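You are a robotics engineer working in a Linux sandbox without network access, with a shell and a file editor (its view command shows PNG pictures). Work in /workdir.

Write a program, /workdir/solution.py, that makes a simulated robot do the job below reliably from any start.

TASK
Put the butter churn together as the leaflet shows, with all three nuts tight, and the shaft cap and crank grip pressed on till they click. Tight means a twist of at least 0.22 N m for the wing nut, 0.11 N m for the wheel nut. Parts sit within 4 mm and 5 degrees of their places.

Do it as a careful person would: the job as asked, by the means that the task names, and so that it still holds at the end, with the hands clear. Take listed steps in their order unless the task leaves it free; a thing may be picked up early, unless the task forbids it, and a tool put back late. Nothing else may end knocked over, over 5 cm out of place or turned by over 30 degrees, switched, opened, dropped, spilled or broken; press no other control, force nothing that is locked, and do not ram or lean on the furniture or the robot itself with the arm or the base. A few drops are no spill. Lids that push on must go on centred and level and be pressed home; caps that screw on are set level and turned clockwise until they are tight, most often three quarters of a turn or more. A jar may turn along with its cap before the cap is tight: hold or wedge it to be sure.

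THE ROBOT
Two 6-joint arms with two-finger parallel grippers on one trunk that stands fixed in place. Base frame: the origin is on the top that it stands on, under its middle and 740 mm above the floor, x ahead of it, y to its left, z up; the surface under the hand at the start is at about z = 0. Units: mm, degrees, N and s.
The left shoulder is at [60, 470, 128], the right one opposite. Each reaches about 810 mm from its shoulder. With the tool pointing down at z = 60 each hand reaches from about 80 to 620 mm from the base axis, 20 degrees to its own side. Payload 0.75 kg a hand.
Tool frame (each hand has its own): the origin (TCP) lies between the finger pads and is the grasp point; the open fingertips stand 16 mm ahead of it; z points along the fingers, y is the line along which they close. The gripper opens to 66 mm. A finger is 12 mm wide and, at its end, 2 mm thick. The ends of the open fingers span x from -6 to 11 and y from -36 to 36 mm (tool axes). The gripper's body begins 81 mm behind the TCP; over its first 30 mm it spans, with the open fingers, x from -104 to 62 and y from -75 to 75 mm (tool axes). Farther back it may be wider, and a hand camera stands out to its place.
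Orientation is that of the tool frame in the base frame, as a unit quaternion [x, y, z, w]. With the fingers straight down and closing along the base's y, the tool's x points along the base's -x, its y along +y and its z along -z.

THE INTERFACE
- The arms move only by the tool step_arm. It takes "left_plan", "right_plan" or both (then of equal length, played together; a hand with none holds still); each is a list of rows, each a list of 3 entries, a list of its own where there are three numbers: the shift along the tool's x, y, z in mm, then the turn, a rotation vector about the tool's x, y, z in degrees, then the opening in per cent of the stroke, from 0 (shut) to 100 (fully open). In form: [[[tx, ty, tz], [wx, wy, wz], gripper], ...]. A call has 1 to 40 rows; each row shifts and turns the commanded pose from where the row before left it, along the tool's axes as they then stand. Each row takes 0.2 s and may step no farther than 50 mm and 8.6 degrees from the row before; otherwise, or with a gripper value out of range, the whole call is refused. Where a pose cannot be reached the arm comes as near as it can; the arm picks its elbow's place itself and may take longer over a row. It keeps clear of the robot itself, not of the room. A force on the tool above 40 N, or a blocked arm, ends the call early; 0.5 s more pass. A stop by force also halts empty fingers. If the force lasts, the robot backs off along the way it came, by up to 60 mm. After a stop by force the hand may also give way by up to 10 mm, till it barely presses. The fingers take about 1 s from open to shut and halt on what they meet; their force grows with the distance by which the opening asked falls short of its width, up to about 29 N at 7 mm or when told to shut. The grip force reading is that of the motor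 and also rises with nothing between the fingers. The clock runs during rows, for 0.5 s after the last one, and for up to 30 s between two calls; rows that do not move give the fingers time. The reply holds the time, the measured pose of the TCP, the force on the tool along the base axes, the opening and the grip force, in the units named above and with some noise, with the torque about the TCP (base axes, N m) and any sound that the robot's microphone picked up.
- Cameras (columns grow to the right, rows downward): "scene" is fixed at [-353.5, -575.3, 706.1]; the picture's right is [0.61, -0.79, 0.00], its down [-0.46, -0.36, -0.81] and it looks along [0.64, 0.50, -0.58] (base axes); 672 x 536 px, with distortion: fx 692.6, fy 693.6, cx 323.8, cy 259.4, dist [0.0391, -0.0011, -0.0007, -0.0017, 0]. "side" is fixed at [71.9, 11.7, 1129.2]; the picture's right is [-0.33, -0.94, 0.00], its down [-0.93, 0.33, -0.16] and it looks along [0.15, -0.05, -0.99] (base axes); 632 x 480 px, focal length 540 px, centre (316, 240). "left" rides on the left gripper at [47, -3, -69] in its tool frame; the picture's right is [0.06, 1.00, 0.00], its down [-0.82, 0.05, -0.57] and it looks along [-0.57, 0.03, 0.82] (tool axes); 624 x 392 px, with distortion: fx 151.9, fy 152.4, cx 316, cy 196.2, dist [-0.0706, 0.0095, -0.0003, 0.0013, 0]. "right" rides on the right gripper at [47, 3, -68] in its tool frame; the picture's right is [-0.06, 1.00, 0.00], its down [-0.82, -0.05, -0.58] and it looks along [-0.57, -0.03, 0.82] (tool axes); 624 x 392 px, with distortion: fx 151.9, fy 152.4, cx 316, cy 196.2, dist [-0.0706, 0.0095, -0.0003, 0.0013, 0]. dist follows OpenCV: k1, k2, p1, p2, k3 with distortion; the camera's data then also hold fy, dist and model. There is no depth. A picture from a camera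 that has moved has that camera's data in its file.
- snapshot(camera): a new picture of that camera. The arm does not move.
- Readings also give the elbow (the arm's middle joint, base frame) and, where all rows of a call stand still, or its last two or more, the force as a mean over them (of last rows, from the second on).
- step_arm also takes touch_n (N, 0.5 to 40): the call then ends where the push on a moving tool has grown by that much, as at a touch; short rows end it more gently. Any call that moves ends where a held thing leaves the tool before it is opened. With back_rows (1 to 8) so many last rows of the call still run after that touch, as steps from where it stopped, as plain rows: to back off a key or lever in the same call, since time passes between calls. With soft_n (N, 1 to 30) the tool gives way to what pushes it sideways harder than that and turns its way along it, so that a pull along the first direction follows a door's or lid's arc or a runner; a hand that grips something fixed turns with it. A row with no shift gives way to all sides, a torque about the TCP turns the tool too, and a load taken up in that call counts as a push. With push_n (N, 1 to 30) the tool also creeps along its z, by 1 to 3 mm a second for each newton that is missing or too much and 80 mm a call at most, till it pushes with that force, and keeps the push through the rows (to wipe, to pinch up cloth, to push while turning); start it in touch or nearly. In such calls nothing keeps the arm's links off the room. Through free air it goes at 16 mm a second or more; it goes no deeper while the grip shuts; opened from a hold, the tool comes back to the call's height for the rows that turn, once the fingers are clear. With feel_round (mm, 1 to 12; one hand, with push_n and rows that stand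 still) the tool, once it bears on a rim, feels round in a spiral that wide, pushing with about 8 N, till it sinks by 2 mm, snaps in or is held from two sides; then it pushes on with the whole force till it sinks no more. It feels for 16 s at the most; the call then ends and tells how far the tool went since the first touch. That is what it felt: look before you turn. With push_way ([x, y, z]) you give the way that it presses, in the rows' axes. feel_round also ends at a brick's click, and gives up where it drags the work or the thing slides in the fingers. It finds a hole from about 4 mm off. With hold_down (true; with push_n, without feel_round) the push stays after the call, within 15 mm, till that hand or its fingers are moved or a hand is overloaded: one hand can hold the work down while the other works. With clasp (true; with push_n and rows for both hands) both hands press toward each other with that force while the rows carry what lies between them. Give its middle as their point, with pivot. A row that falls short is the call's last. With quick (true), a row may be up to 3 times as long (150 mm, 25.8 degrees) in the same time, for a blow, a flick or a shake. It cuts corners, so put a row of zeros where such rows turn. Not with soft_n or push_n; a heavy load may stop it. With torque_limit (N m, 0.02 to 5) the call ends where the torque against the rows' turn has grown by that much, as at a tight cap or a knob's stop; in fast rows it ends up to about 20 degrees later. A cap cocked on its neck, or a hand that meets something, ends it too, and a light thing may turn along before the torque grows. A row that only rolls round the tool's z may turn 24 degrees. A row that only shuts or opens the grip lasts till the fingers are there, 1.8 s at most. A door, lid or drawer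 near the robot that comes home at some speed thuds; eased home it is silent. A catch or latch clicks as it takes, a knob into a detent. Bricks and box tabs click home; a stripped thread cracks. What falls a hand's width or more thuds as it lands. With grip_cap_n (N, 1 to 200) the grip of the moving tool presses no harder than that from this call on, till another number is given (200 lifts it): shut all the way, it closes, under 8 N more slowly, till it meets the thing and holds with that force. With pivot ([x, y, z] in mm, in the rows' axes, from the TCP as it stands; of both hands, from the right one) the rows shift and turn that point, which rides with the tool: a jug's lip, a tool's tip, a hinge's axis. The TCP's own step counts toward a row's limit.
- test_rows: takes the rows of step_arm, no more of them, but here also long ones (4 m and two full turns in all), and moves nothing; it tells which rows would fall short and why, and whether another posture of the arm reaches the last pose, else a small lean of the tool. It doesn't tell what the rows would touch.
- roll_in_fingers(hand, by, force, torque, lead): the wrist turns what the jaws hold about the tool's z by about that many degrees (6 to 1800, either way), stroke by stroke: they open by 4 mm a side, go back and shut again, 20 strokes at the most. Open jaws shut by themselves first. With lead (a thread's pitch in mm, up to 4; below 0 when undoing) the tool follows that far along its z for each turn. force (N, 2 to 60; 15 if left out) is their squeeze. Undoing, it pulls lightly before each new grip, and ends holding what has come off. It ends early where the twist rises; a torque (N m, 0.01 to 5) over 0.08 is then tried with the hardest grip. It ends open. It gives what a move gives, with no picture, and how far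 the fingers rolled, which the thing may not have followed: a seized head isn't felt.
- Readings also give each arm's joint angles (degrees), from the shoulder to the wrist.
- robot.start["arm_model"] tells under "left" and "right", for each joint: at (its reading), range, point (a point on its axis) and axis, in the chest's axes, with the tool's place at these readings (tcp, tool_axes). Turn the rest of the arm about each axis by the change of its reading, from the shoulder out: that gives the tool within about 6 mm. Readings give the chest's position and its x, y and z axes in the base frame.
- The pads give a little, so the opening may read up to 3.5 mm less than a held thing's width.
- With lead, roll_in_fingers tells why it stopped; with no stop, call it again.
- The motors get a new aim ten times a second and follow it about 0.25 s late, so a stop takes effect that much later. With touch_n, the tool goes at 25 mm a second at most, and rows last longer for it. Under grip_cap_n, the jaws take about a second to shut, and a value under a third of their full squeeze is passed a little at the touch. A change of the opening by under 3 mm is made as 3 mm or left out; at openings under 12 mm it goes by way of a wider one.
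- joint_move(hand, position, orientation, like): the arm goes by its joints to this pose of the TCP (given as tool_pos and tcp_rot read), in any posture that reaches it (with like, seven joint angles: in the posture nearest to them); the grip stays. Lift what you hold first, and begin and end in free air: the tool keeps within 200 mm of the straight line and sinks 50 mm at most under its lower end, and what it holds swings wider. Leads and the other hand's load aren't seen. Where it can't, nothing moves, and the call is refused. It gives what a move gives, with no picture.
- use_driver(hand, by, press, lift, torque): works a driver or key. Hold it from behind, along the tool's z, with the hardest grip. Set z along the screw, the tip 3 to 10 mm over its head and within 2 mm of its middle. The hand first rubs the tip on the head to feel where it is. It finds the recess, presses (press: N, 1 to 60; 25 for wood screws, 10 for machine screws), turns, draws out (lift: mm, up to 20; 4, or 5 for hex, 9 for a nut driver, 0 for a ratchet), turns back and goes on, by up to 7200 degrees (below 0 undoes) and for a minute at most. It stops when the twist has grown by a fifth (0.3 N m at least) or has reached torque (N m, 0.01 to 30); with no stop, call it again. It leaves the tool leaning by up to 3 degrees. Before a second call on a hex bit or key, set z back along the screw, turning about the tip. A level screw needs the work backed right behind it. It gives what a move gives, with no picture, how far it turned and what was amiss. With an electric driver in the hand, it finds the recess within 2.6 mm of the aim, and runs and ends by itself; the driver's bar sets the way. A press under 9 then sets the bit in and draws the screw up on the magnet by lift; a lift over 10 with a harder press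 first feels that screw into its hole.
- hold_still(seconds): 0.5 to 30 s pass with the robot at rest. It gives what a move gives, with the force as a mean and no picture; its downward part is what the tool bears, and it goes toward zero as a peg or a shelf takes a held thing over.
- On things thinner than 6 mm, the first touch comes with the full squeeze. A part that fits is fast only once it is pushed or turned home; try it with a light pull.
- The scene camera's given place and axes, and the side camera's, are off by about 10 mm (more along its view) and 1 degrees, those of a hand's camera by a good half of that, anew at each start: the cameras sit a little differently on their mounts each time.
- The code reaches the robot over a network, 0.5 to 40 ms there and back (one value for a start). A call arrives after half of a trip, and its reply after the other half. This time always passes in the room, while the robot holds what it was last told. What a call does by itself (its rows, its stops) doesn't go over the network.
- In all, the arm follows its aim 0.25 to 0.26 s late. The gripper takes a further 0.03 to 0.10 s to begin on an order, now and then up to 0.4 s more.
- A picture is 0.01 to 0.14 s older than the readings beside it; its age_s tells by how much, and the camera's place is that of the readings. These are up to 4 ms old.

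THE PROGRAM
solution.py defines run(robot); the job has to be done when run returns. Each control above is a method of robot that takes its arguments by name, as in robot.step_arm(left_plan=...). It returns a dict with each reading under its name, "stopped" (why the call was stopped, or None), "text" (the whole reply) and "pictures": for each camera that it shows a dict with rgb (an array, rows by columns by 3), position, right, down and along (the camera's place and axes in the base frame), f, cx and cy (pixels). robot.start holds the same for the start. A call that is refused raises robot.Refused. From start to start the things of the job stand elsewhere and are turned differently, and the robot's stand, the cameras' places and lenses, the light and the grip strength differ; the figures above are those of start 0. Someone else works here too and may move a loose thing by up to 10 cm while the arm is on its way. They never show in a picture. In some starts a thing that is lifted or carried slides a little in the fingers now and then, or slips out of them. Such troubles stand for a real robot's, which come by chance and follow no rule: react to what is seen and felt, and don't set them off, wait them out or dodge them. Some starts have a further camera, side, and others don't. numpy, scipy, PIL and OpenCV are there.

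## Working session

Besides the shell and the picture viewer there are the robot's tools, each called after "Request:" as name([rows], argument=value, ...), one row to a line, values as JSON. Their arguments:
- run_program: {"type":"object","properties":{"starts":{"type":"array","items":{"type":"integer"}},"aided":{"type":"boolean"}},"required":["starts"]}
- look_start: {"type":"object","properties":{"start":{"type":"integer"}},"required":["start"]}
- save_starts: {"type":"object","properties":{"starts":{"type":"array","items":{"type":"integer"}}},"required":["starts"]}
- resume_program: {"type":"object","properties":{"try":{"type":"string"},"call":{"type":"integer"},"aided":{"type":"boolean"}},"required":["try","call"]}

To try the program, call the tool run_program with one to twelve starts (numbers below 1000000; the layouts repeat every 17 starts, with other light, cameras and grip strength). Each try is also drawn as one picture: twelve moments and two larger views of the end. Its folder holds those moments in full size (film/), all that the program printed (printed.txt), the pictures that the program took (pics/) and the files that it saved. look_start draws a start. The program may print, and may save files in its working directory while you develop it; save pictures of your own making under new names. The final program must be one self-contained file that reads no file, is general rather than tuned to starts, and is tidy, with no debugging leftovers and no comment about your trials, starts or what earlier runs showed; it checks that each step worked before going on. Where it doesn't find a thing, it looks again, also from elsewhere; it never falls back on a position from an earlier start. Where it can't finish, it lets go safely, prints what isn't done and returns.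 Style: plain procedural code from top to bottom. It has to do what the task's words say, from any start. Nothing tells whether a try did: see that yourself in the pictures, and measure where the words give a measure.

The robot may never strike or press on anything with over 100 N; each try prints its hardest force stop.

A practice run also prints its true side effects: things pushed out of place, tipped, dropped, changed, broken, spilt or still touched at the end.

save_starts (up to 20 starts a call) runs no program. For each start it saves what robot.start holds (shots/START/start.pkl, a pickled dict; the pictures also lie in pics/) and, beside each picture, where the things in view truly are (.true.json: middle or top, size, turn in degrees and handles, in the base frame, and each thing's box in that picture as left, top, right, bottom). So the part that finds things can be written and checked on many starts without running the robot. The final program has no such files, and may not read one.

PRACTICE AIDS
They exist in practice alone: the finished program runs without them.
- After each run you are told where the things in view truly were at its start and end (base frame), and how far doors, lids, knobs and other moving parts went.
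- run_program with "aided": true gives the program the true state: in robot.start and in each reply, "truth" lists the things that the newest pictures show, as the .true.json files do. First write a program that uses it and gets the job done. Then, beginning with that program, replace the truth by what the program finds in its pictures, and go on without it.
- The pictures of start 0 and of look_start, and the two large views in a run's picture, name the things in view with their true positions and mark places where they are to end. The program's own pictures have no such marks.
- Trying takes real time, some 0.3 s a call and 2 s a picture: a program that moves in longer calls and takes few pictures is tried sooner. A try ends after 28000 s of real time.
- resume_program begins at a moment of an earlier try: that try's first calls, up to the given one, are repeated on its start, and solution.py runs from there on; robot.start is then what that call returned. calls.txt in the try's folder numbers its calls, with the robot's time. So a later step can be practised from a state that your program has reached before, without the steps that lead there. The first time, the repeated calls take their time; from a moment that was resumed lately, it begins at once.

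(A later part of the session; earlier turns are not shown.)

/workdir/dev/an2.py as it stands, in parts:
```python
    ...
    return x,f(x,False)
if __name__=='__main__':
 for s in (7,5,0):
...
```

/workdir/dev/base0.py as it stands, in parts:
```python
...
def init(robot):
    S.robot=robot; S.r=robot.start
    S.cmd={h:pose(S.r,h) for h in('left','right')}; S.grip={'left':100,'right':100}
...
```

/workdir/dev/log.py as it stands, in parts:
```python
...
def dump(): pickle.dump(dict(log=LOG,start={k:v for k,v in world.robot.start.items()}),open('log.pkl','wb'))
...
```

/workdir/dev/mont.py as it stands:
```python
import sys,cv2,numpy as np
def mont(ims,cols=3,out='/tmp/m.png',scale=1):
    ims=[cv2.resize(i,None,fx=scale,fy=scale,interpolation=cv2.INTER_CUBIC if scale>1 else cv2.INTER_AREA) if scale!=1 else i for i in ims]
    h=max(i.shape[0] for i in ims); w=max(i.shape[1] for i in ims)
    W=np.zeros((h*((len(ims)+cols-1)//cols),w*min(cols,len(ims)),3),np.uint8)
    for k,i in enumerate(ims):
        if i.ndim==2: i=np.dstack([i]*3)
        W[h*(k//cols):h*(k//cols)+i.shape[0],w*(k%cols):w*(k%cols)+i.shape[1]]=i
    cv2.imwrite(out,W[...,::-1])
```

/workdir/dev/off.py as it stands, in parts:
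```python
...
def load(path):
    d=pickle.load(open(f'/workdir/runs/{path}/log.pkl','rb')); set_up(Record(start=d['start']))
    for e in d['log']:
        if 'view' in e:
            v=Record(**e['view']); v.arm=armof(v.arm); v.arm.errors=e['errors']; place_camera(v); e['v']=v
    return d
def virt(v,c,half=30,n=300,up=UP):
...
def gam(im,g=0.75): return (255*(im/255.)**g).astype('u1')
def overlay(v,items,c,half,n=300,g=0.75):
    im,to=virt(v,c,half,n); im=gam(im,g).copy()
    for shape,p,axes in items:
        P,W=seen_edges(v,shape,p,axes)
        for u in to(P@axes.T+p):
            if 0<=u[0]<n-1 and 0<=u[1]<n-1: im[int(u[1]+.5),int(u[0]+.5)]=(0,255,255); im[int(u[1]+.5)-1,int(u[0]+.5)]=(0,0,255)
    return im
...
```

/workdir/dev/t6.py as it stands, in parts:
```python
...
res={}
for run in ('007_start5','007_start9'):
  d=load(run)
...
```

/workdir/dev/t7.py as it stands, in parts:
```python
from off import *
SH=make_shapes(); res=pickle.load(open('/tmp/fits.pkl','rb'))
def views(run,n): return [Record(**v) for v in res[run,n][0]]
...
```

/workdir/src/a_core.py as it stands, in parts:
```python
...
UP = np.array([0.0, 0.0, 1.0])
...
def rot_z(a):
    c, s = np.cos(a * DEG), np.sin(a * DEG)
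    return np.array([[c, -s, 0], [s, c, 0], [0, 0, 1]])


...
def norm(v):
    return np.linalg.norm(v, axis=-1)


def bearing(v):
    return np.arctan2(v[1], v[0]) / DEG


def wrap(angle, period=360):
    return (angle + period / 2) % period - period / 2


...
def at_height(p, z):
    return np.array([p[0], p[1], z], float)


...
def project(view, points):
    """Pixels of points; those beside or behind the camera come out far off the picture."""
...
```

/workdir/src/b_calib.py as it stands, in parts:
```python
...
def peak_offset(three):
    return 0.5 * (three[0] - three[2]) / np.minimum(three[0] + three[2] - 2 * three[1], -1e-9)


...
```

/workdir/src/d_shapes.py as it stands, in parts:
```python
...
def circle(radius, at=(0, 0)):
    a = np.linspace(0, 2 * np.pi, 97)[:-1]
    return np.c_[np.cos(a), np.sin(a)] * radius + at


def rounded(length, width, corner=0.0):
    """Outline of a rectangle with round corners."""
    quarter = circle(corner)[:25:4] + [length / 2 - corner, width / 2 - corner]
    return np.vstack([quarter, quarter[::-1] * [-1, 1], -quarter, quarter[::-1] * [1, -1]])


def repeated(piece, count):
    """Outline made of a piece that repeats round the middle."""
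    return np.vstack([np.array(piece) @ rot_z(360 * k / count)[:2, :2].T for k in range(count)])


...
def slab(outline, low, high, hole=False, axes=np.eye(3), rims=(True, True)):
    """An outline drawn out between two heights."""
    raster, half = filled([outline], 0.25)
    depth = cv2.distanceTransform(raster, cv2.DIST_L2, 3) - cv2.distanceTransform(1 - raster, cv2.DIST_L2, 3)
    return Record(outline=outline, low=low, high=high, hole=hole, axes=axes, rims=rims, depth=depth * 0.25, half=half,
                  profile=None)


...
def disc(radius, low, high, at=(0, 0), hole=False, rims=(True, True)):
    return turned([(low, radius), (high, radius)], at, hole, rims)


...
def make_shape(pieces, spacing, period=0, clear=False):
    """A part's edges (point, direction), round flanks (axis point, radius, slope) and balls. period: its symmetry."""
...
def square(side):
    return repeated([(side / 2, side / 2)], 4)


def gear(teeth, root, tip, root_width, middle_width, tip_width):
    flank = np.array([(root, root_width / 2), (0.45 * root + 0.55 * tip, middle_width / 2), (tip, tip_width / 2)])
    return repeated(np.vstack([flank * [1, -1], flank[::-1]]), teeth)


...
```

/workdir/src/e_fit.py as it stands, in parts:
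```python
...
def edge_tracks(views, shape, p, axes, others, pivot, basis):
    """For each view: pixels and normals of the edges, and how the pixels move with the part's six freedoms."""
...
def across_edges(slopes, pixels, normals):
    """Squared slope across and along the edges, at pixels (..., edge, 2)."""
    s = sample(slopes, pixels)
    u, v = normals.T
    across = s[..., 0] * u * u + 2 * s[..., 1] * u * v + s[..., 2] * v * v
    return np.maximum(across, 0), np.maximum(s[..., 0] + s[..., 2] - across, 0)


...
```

View /tmp/m.png

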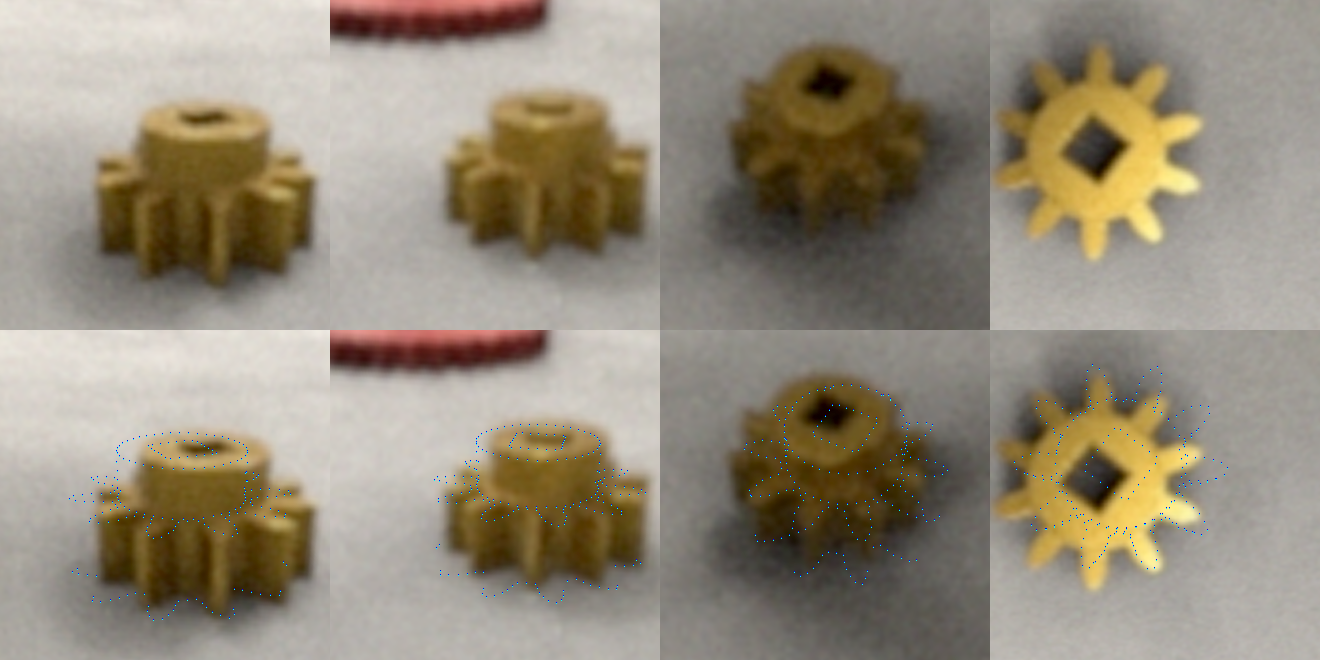

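```bash
cd /workdir/dev && cat > dims.py <<'E'
from off import *
res=pickle.load(open('/tmp/fits.pkl','rb'))
ends=lambda s:((s,0),(-s,0))
def B(n,P):
    g=Record(**P)
    if n=='pinion': return make_shape([slab(gear(10,g.root,g.tip,g.w0,g.w1,g.w2)@rot_z(g.ph)[:2,:2].T,0,g.h1),disc(g.r,g.h1,g.h,rims=TOP),slab(square(g.sq),0,g.h,hole=True,rims=TOP)],1.2,180)
    if n=='base': return make_shape([slab(rounded(g.L,g.W,g.cr),0,g.t),disc(g.ro,g.t,g.h,rims=TOP),disc(g.ri,g.t,g.h,hole=True,rims=TOP)]+[x for at in ends(g.S) for x in(disc(g.fr,g.t,g.fh,at,rims=TOP),disc(g.sr,g.fh,g.sh,at,rims=TOP),disc(g.tr,g.sh,g.H,at,rims=TOP))],5,180)
    if n=='jar': return make_shape([disc(g.ro,0,g.h),disc(g.ri,g.t,g.h,hole=True),disc(g.br,g.t,g.bh,rims=TOP),disc(g.hr,g.bh-1,g.bh,hole=True,rims=TOP)],5,clear=True)
    if n=='seal': return make_shape([disc(g.r1,0,g.h1,rims=BOTTOM),disc(g.r2,g.h1,g.h),disc(g.ri,0,g.h,hole=True)],4)
    if n=='paddle': return make_shape([slab(repeated([(g.hub,-g.t),(g.R,-g.t),(g.R,g.t),(g.hub,g.t),(g.hub,g.hub)],4),0,g.h),slab(square(g.sq),0,g.h,hole=True,rims=TOP)],3,90)
    if n=='spacer': return make_shape([disc(g.r,0,g.h),disc(g.ri,0,g.h,hole=True)],1.2)
    if n=='cork': return make_shape([disc(g.r1,0,g.h1,rims=BOTTOM),disc(g.r,g.h1,g.h)],1.5)
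    raise KeyError
def score(V,s,p,A):
    tot=0;cnt=0
    for sl,px,nn,mo in edge_tracks(V,s,p,A,(),p,np.eye(3)):
        ac,al=across_edges(sl,px,nn); tot+=np.log(1+np.maximum(ac-al,0)/10).sum(); cnt+=len(px)
    return tot/cnt
def refine(n,P,B=B,sp=(3,3,0,0,0,6),init=None,rounds=2,fixed=(),steps=np.arange(-1.5,1.6,.5),wide=True):
    D=[]
    for run in('007_start5','007_start9'):
        if (run,n) not in res: continue
        V,p,A,c=res[run,n]; V=[Record(**v) for v in V]; s=B(n,P)
        if init: p,A=init(run,p,A,c)
        if wide:
            cands=[fit(V,s,p+d,A@rot_z(a),sp) for d in ([0,0,0],[0,4,0],[0,-4,0],[4,0,0],[-4,0,0]) for a in wide_yaws.get(n,(0,))]
            p,A,sc=max(cands,key=lambda x:x[2])
        D.append([V,p,A,c,run])
    for r in range(rounds):
        for k in P:
            if k in fixed: continue
            st=steps/(1+r)*(3 if k=='ph' else 1); S=[]
            for d in st:
                try: s=B(n,{**P,k:P[k]+d}); S.append(sum(score(V,s,p,A) for V,p,A,*_ in D))
                except Exception as e: S.append(0)
            i=int(np.argmax(S)); P[k]+=st[i]+(peak_offset(S[i-1:i+2])*(st[1]-st[0]) if 0<i<len(st)-1 else 0)
        s=B(n,P)
        for d in D: d[1],d[2],sc=fit(d[0],s,d[1],d[2],sp,search=False); print(round(sc,2),d[1]-at_height(d[3],0),end=' ')
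        print(n,{k:round(float(v),1) for k,v in P.items()},flush=True)
    pickle.dump((P,[([{a:b for a,b in vars(v).items() if a!='slopes'} for v in V],p,A,c) for V,p,A,c,_ in D],s),open(f'/tmp/dim_{n}.pkl','wb'))
    return D
wide_yaws={'pinion':(0,15,30,45,60,75,90,105,120,135,150,165)}
def show(n,k,half,idx,N=330,c=None,raw=True):
    P,D,s=pickle.load(open(f'/tmp/dim_{n}.pkl','rb')); V,p,A,c0=D[k]; V=[Record(**v) for v in V]
    c=p+A@np.array(c if c is not None else [0,0,(s.height-10)/2],float)
    ims=[gam(virt(V[i],c,half,N)[0]) for i in idx]*raw+[overlay(V[i],[(s,p,A)],c,half,N) for i in idx]
    return ims
E
cat > t8.py <<'E'
from dims import *
z0=lambda run,p,A,c:(at_height(p,0),A)
refine('pinion',dict(root=8.7,tip=14,w0=3,w1=3,w2=1,ph=9,h1=10,r=8,h=16,sq=6.6),init=z0)
refine('spacer',dict(r=9.5,h=12,ri=5),init=z0,sp=(3,3,0,0,0,0))
refine('cork',dict(r1=9,h1=12,r=13,h=26),init=z0,sp=(3,3,0,0,0,0))
E
cat > t9.py <<'E'
from dims import *
z0=lambda run,p,A,c:(at_height(p,0),A)
refine('seal',dict(r1=47.5,h1=10,r2=55,h=14,ri=42),init=z0,sp=(3,3,0,0,0,0),wide=False)
refine('paddle',dict(hub=11,t=3,R=41,h=30,sq=10.6),init=z0,wide=False)
refine('jar',dict(ro=52,h=112,ri=49,t=4,br=9,bh=30,hr=6),init=z0,sp=(3,3,0,0,0,0),steps=np.arange(-3,3.1,.75))
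refine('base',dict(L=190,W=130,cr=12,t=9.5,ro=57.5,ri=53.5,h=16,S=70,fr=7,fh=13,sr=4,sh=138,tr=3,H=148),init=z0,steps=np.arange(-3,3.1,.75))
E
(python3 t8.py > /tmp/o8 2>&1 &) ; python3 t9.py; cat /tmp/o8
```

```text
0.92 [ 4.44 -0.47  0.  ] 0.91 [ 1.37 -0.5   0.  ] seal {'r1': 46.0, 'h1': 11.2, 'r2': 55.0, 'h': 14.0, 'ri': 43.5}
0.92 [ 4.38 -0.49  0.  ] 0.91 [ 1.31 -0.51  0.  ] seal {'r1': 45.4, 'h1': 11.1, 'r2': 55.0, 'h': 13.8, 'ri': 43.3}
0.7 [ 3.38 -0.12  0.  ] 0.69 [ 0.77 -0.21  0.  ] paddle {'hub': 10.7, 't': 2.9, 'R': 40.2, 'h': 29.9, 'sq': 9.1}
0.7 [ 3.37 -0.12  0.  ] 0.69 [ 0.76 -0.25  0.  ] paddle {'hub': 10.6, 't': 2.9, 'R': 40.5, 'h': 30.0, 'sq': 8.3}
0.47 [ 5.3  -0.85  0.  ] 0.43 [1.6  0.38 0.  ] jar {'ro': 51.8, 'h': 111.6, 'ri': 52.0, 't': 3.0, 'br': 11.0, 'bh': 31.3, 'hr': 6.4}
0.47 [ 5.31 -0.93  0.  ] 0.43 [1.57 0.4  0.  ] jar {'ro': 51.9, 'h': 111.4, 'ri': 52.0, 't': 3.1, 'br': 11.0, 'bh': 31.4, 'hr': 6.6}
0.61 [5.8  0.12 0.  ] 0.73 [0.52 0.29 0.  ] base {'L': 188.3, 'W': 129.6, 'cr': 13.4, 't': 9.6, 'ro': 54.5, 'ri': 54.9, 'h': 15.3, 'S': 71.4, 'fr': 4.0, 'fh': 11.2, 'sr': 3.4, 'sh': 136.7, 'tr': 0.0, 'H': 145.0}
0.62 [5.83 0.19 0.  ] 0.74 [0.5  0.17 0.  ] base {'L': 188.8, 'W': 129.6, 'cr': 14.1, 't': 9.7, 'ro': 55.1, 'ri': 55.1, 'h': 14.9, 'S': 71.6, 'fr': 2.5, 'fh': 11.4, 'sr': 3.5, 'sh': 138.2, 'tr': -0.0, 'H': 143.5}
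0.42 [7.78 0.26 0.  ] 0.45 [-1.48 -0.74  0.  ] pinion {'root': 9.6, 'tip': 13.6, 'w0': 3.8, 'w1': 2.8, 'w2': 1.5, 'ph': 9.0, 'h1': 9.5, 'r': 8.0, 'h': 15.7, 'sq': 5.5}
0.43 [7.79 0.26 0.  ] 0.45 [-1.49 -0.75  0.  ] pinion {'root': 9.2, 'tip': 13.5, 'w0': 4.6, 'w1': 2.9, 'w2': 1.7, 'ph': 9.6, 'h1': 9.5, 'r': 8.0, 'h': 15.7, 'sq': 5.4}
0.7 [7.11 0.34 0.  ] 0.73 [-0.96 -0.2   0.  ] spacer {'r': 9.3, 'h': 11.8, 'ri': 4.4}
0.71 [7.11 0.34 0.  ] 0.73 [-0.95 -0.2   0.  ] spacer {'r': 9.3, 'h': 11.7, 'ri': 4.4}
0.57 [5.73 1.47 0.  ] 0.77 [0.8  0.05 0.  ] cork {'r1': 8.4, 'h1': 11.7, 'r': 12.8, 'h': 24.9}
0.57 [5.77 1.44 0.  ] 0.77 [0.86 0.08 0.  ] cork {'r1': 8.6, 'h1': 11.3, 'r': 12.8, 'h': 24.9}
```

```bash
cd /workdir/dev && cat > t10.py <<'E'
from dims import *
ims=show('base',1,110,[0,1,2,3],330,[0,0,30])
P,D,s=pickle.load(open('/tmp/dim_base.pkl','rb')); V,p,A,c=D[1]
sg=1 if norm(V[-1]['eye']-(p+A@[72,0,135]))<150 else -1
ims+=show('base',1,25,[5,6],330,[sg*71.5,0,135])
mont(ims,4)
E
python3 t10.py
```

```text
(no output)
```

View /tmp/m.png

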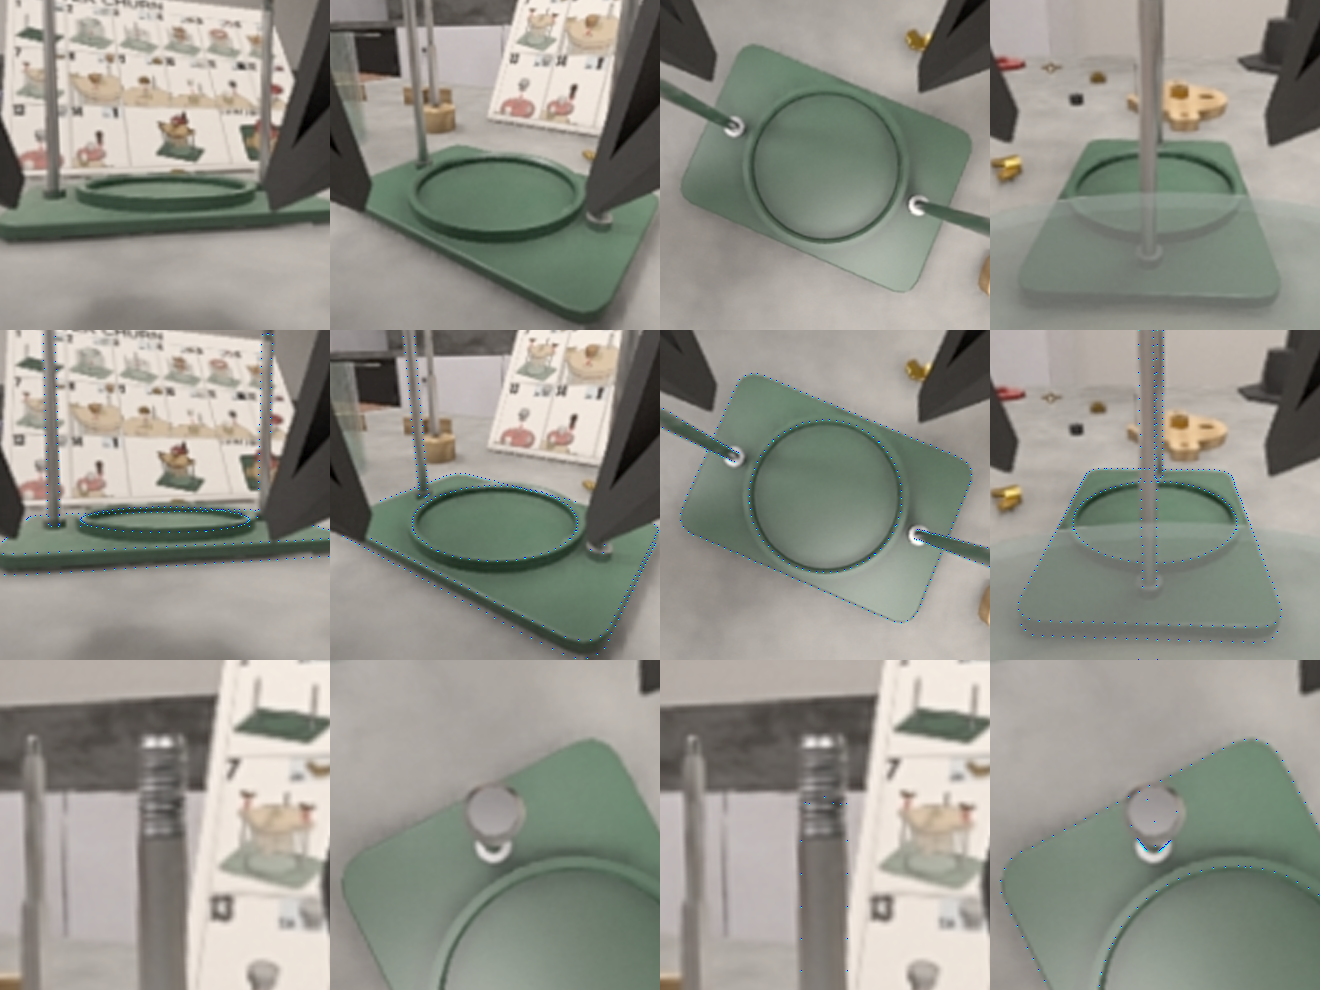

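```bash
cd /workdir/dev && cat > t10.py <<'E'
from dims import *
ims=show('jar',1,75,[0,1,2,3],330,[0,0,50])[:4]+show('jar',1,25,[0,1,2,3],330,[0,0,18])[4:]
ims+=show('seal',1,62,[0,2],330,raw=False)+show('paddle',1,45,[0,2],330,raw=False)
mont(ims,4)
E
python3 t10.py
```

```text
(no output)
```

View /tmp/m.png

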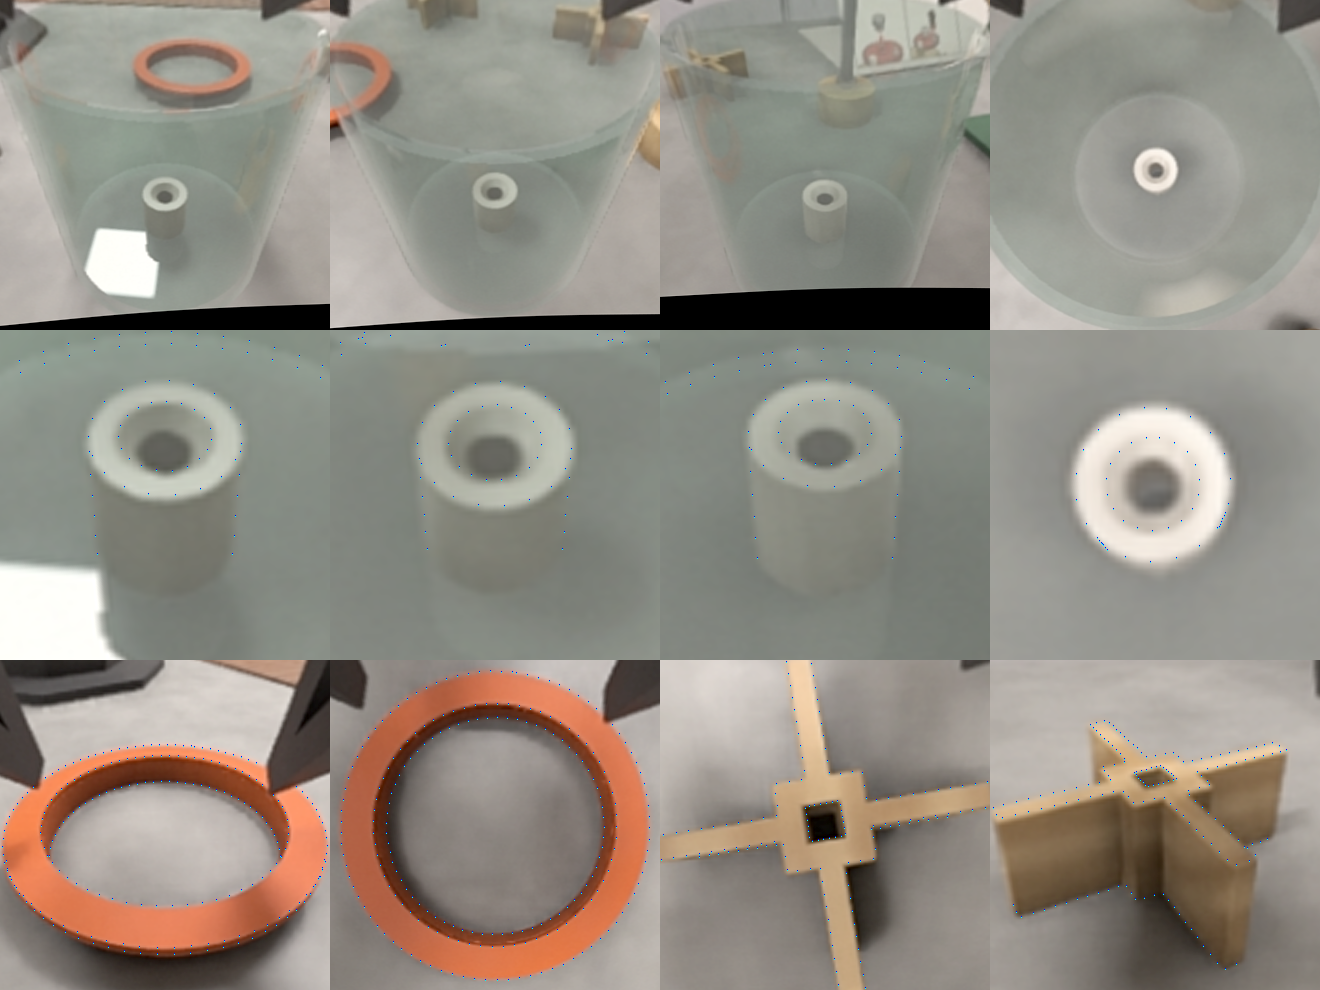

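```bash
cd /workdir/dev && cat > t11.py <<'E'
from dims import *
def ortho(v,p,z0,z1,hw,k=6):
    d=at_height(p-v.eye,0); d/=norm(d); r=np.cross(d,UP)
    zz=np.arange(z1,z0,-1/k); xx=np.arange(-hw,hw,1/k)
    P=at_height(p,0)+zz[:,None,None]*UP+xx[None,:,None]*r
    im=gam(cv2.remap(v.rgb,project(v,P).astype('f4'),None,cv2.INTER_CUBIC)).copy()
    for z in range(int(z0//10+1)*10,int(z1),10):
        y=int((z1-z)*k); cv2.line(im,(0,y),(8,y),(255,0,0)); cv2.putText(im,str(z),(8,y+4),0,.35,(255,0,0))
    for x in range(-int(hw//5*5),int(hw)+1,5): cv2.line(im,(int((x+hw)*k),0),(int((x+hw)*k),8),(255,0,0))
    return im
if __name__=='__main__':
  ims=[]
  for run in('007_start9','007_start5'):
    V,p,A,c=res[run,'shaft']; V=[Record(**v) for v in V]
    print(run,p,c,[(int(v.eye[2]),int(norm((v.eye-p)[:2])),int(wrap(bearing(v.eye-p)-bearing(A[:,0]),90))) for v in V])
    o=np.argsort([abs(v.eye[2]-110)/norm((v.eye-p)[:2]) for v in V])[:4]
    ims+=[ortho(V[i],p,-5,168,14) for i in o]
  mont(ims,8)
E
python3 t11.py
```

```text
007_start9 [450.96 179.88   2.86] [450. 180.  83.] [(172, 76, 11), (151, 97, 43), (233, 8, -36), (145, 92, 25), (154, 91, 38), (89, 105, -4), (137, 112, -12), (72, 112, -5), (182, 38, -6)]
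007_start5 [353.65 180.2    3.17] [350. 180.  83.] [(165, 83, 13), (150, 104, -11), (224, 4, -16), (152, 75, -37), (171, 92, -7), (69, 140, -12), (178, 43, -4), (63, 116, -14), (123, 109, -2)]
```

View /tmp/m.png

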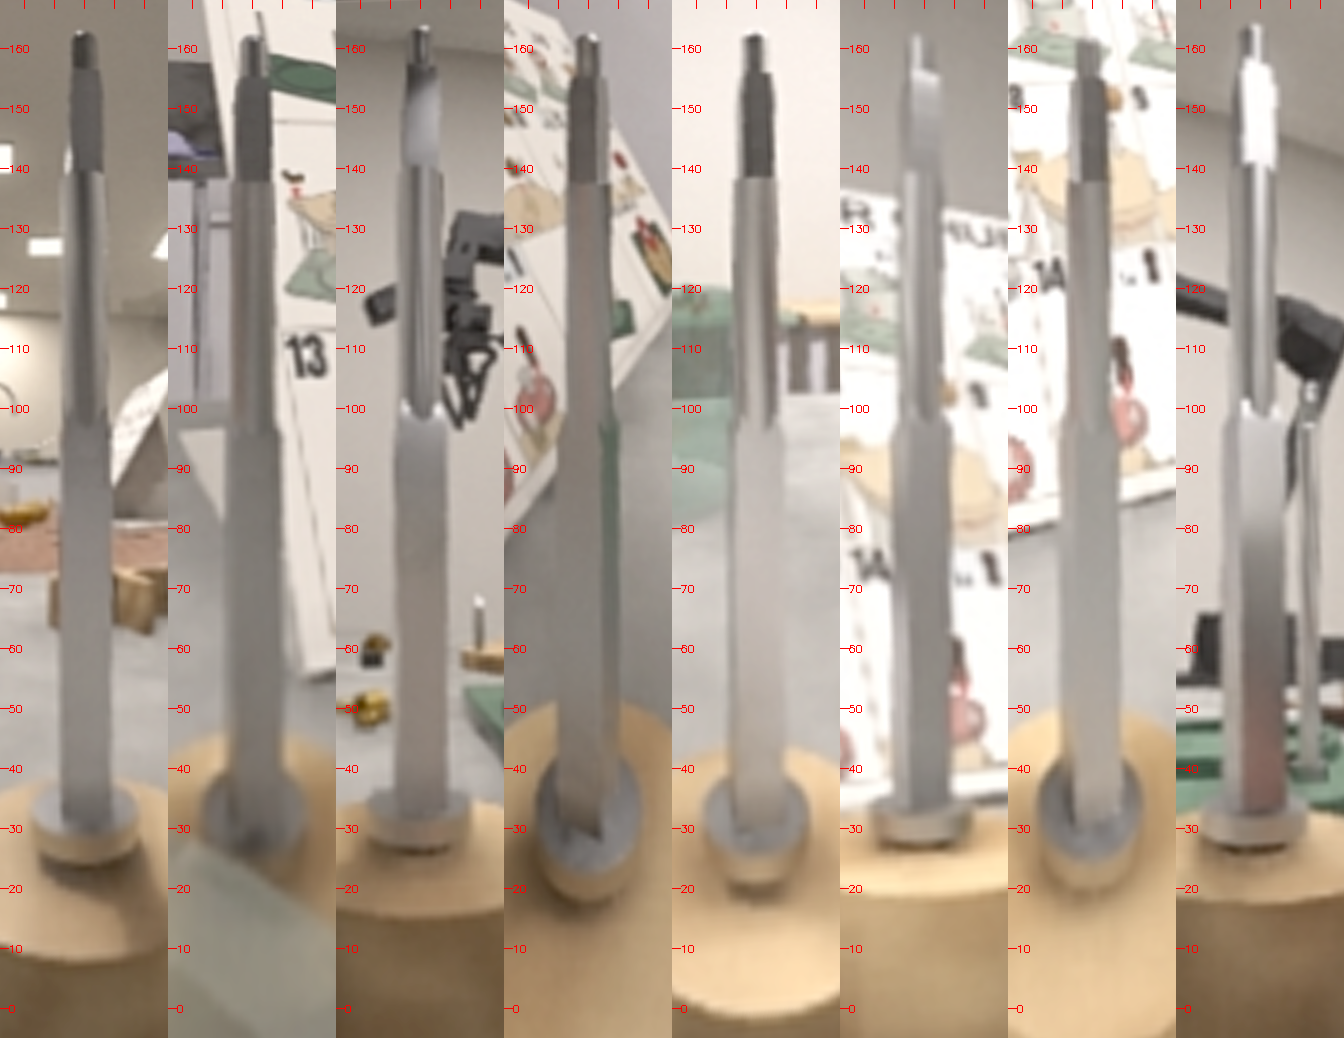

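```bash
cd /workdir/dev && cat > t12.py <<'E'
from t11 import *
def top(v,p,A,z,hx,hy,k):
    xx=np.arange(-hx,hx,1/k); yy=np.arange(hy,-hy,-1/k)
    P=at_height(p,z)+yy[:,None,None]*A[:,1]+xx[None,:,None]*A[:,0]
    im=gam(cv2.remap(v.rgb,project(v,P).astype('f4'),None,cv2.INTER_CUBIC)).copy()
    st=10 if hx>25 else 5
    for x in range(-int(hx//st*st),int(hx)+1,st):
        for y in range(-int(hy//st*st),int(hy)+1,st): cv2.circle(im,(int((x+hx)*k),int((hy-y)*k)),1+(x==0 or y==0),(0,0,255),-1)
    return im
if __name__=='__main__':
    V,p,A,c=res['007_start9','lid']; V=[Record(**v) for v in V]
    print(p,c,[(int(v.eye[2]),int(norm((v.eye-p)[:2])),int(bearing(v.eye-p)-bearing(A[:,0]))) for v in V])
    o=np.argsort([v.eye[2]/norm((v.eye-p)[:2]) for v in V])
    a=top(V[o[-1]],p,A,14,95,72,4.2)
    V2,p2,A2,c2=res['007_start9','wheel']; V2=[Record(**v) for v in V2]; o2=np.argsort([v.eye[2]/norm((v.eye-p2)[:2]) for v in V2])
    b=top(V2[o2[-1]],p2,A2,10,45,45,6)
    r2=[ortho(V[i],p+A@[0,50,0],-5,62,16) for i in o[:2]]+[ortho(V[i],p,-5,62,20) for i in o[:2]]+[ortho(V2[o2[0]],p2,-5,62,42,6)]
    r2=np.hstack(r2); r1=np.hstack([a,np.pad(b,((0,a.shape[0]-b.shape[0]),(0,0),(0,0)))])
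    mont([r1,r2],1)
E
python3 t12.py
```

```text
[ 297.72 -210.94    2.05] [ 302. -211.   28.] [(50, 175, 101), (50, 167, -3), (124, 145, 52), (165, 129, -36), (181, 4, 225), (63, 160, 256), (114, 121, 187)]
```

View /tmp/m.png

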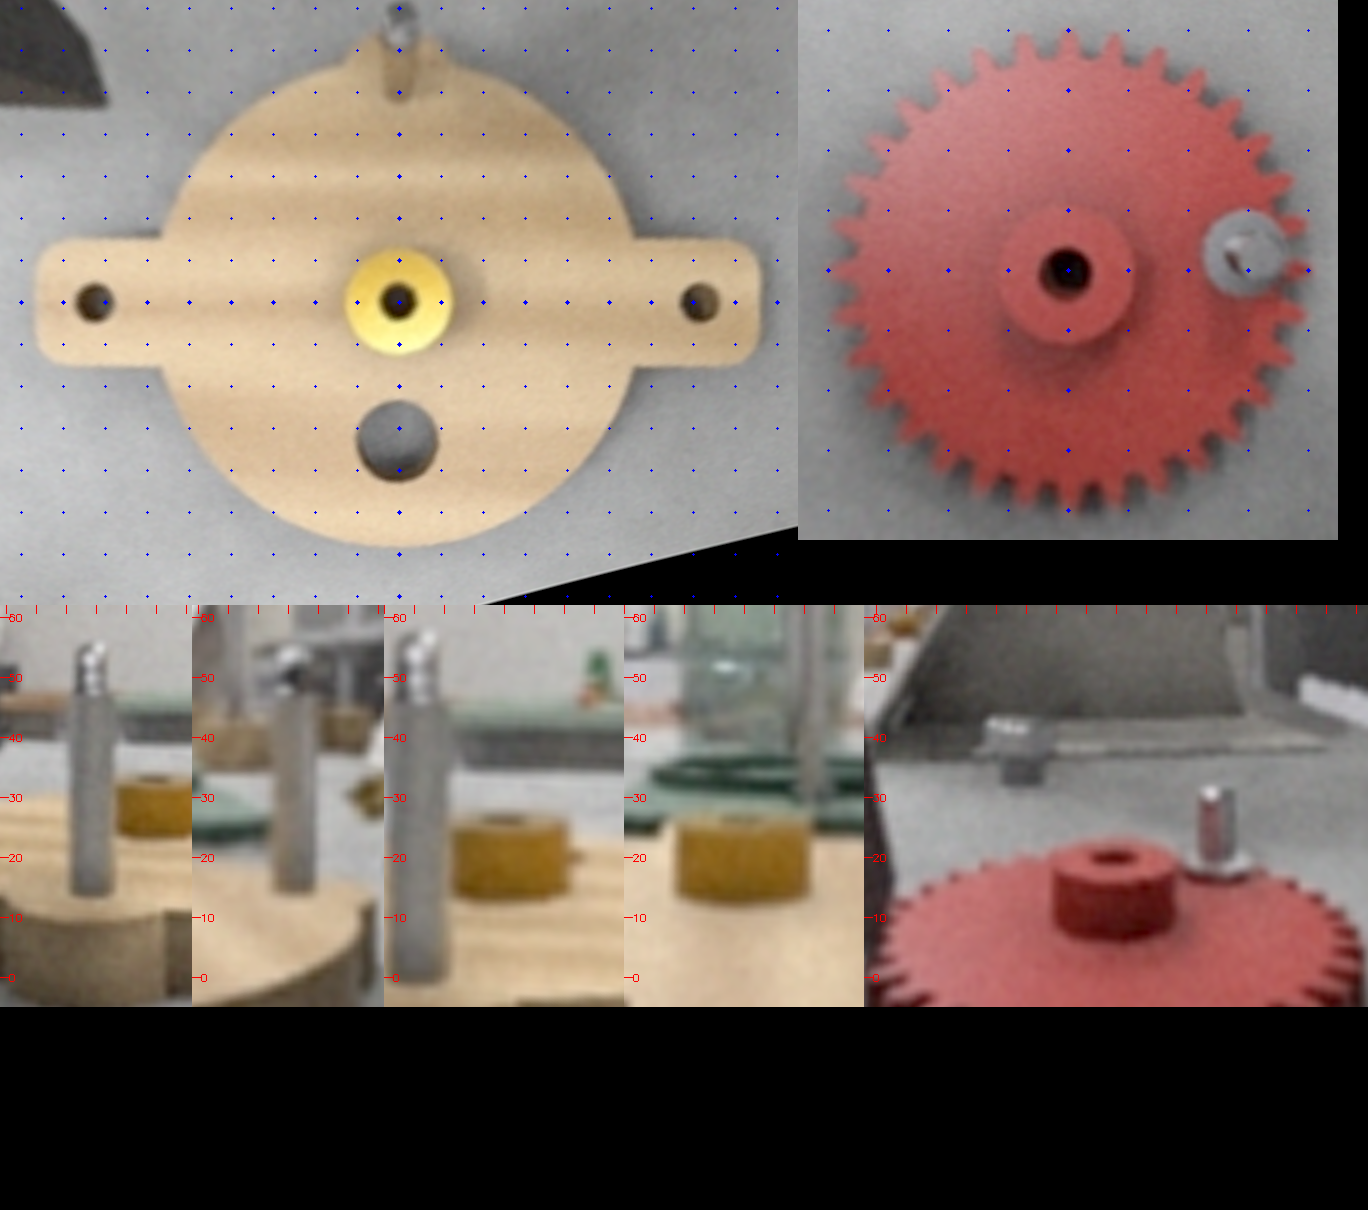

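```bash
cd /workdir/dev && cat > t13.py <<'E'
from t12 import *
rows=[]
for n,half in(('wing nut',21),('grip',28),('cap',12),('wheel nut',17)):
    V,p,A,c=res['007_start9',n]; V=[Record(**v) for v in V]; cc=p+A@[0,0,{'wing nut':10,'grip':24,'cap':7,'wheel nut':11}[n]]
    print(n,[(A.T@(v.eye-cc)).round(0) for v in V])
    rows+= [gam(virt(v,cc,half,195)[0]) for v in V[:7]]+[np.zeros((9,9,3),'u1')]*(7-len(V))
mont(rows,7)
E
python3 t13.py
```

```text
wing nut [array([53., 69., 47.]), array([-1., 46., 97.]), array([-106.,   43.,   33.]), array([ -1., 109.,  -8.]), array([-55.,  28., -68.]), array([ 36.,  25., -90.]), array([ 88.,  42., -25.])]
grip [array([-47.,  88.,  79.]), array([-111.,    2.,   19.]), array([-43., -47.,  99.]), array([-61., -88.,  32.]), array([-85., -24., -87.]), array([ -39., -104.,  -44.]), array([-73.,  68., -46.])]
cap [array([ 63., -29.,  77.]), array([ 50., -77.,  26.]), array([ -1., -73.,  76.]), array([-59.,  -1.,  86.]), array([ -8.,   1., 108.]), array([ 9., 58., 76.]), array([-54.,  58.,  49.])]
wheel nut [array([94., 11., 29.]), array([ 63., -92.,  32.]), array([ 66., -22.,  81.]), array([  2., -78.,  83.]), array([-55., -76.,  28.]), array([ -3.,   8., 102.]), array([-14.,  54.,  89.])]
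```

View /tmp/m.png

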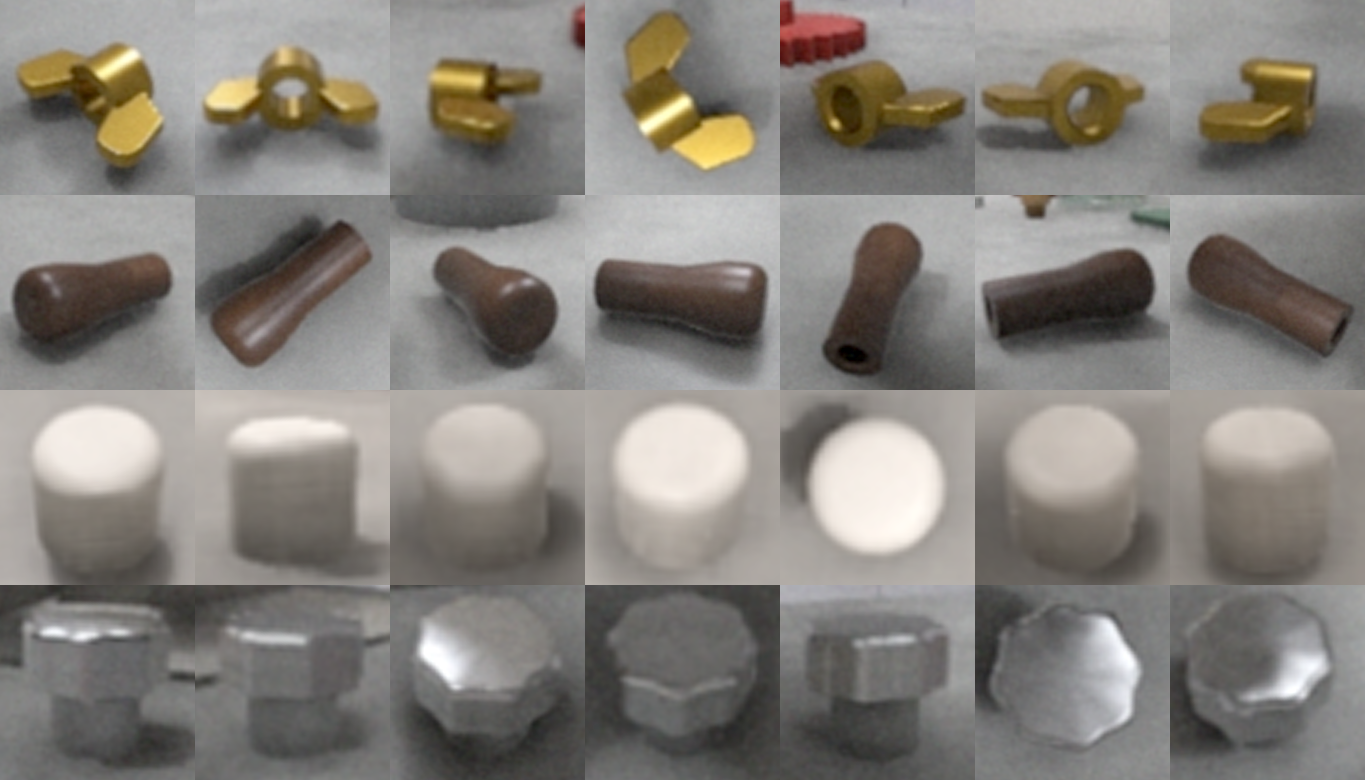

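```bash
cd /workdir/dev && cat > t14.py <<'E'
from t12 import *
ims=[]
for run in ('007_start9','007_start5'):
    V,p,A,c=res[run,'wing nut']; V=[Record(**v) for v in V]; v=max(V,key=lambda v:(v.eye-p)[2]/norm(v.eye-p))
    print(p,c,A.round(2))
    B_=np.c_[A[:,0],A[:,2],UP]; B_[2,:2]=0
    ims.append(top(v,p+A[:,2]*10,B_,8,22,14,10))
V,p,A,c=res['007_start9','grip']; V=[Record(**v) for v in V]; v=max(V,key=lambda v:(v.eye-p)[2]/norm(v.eye-p)); print(p,c,A.round(2))
a=at_height(A[:,2],0); a/=norm(a); B_=np.c_[a,np.cross(UP,a),UP]
ims.append(top(v,p+A[:,2]*25,B_,9,25,14,10))
for n in('wheel nut','cap','cork'):
    V,p,A,c=res['007_start9',n]; V=[Record(**v) for v in V]; o=np.argsort([v.eye[2]/norm((v.eye-p)[:2]) for v in V])
    ims.append(np.hstack([ortho(V[i],p,-3,29,14,8.5) for i in o[:2]]))
mont(ims,3)
E
python3 t14.py
```

```text
[ 508.82 -416.32    7.78] [ 511. -425.    8.] [[ 0.99 -0.    0.12]
 [ 0.12 -0.02 -0.99]
 [ 0.    1.   -0.02]]
[ 185.29 -170.16    7.77] [ 175. -162.    8.] [[-0.92 -0.01 -0.4 ]
 [-0.4   0.03  0.92]
 [-0.    1.   -0.03]]
[105.9  -65.58   7.99] [130. -68.  10.] [[ 0.07  0.07  1.  ]
 [-0.    1.   -0.07]
 [-1.    0.    0.07]]
```

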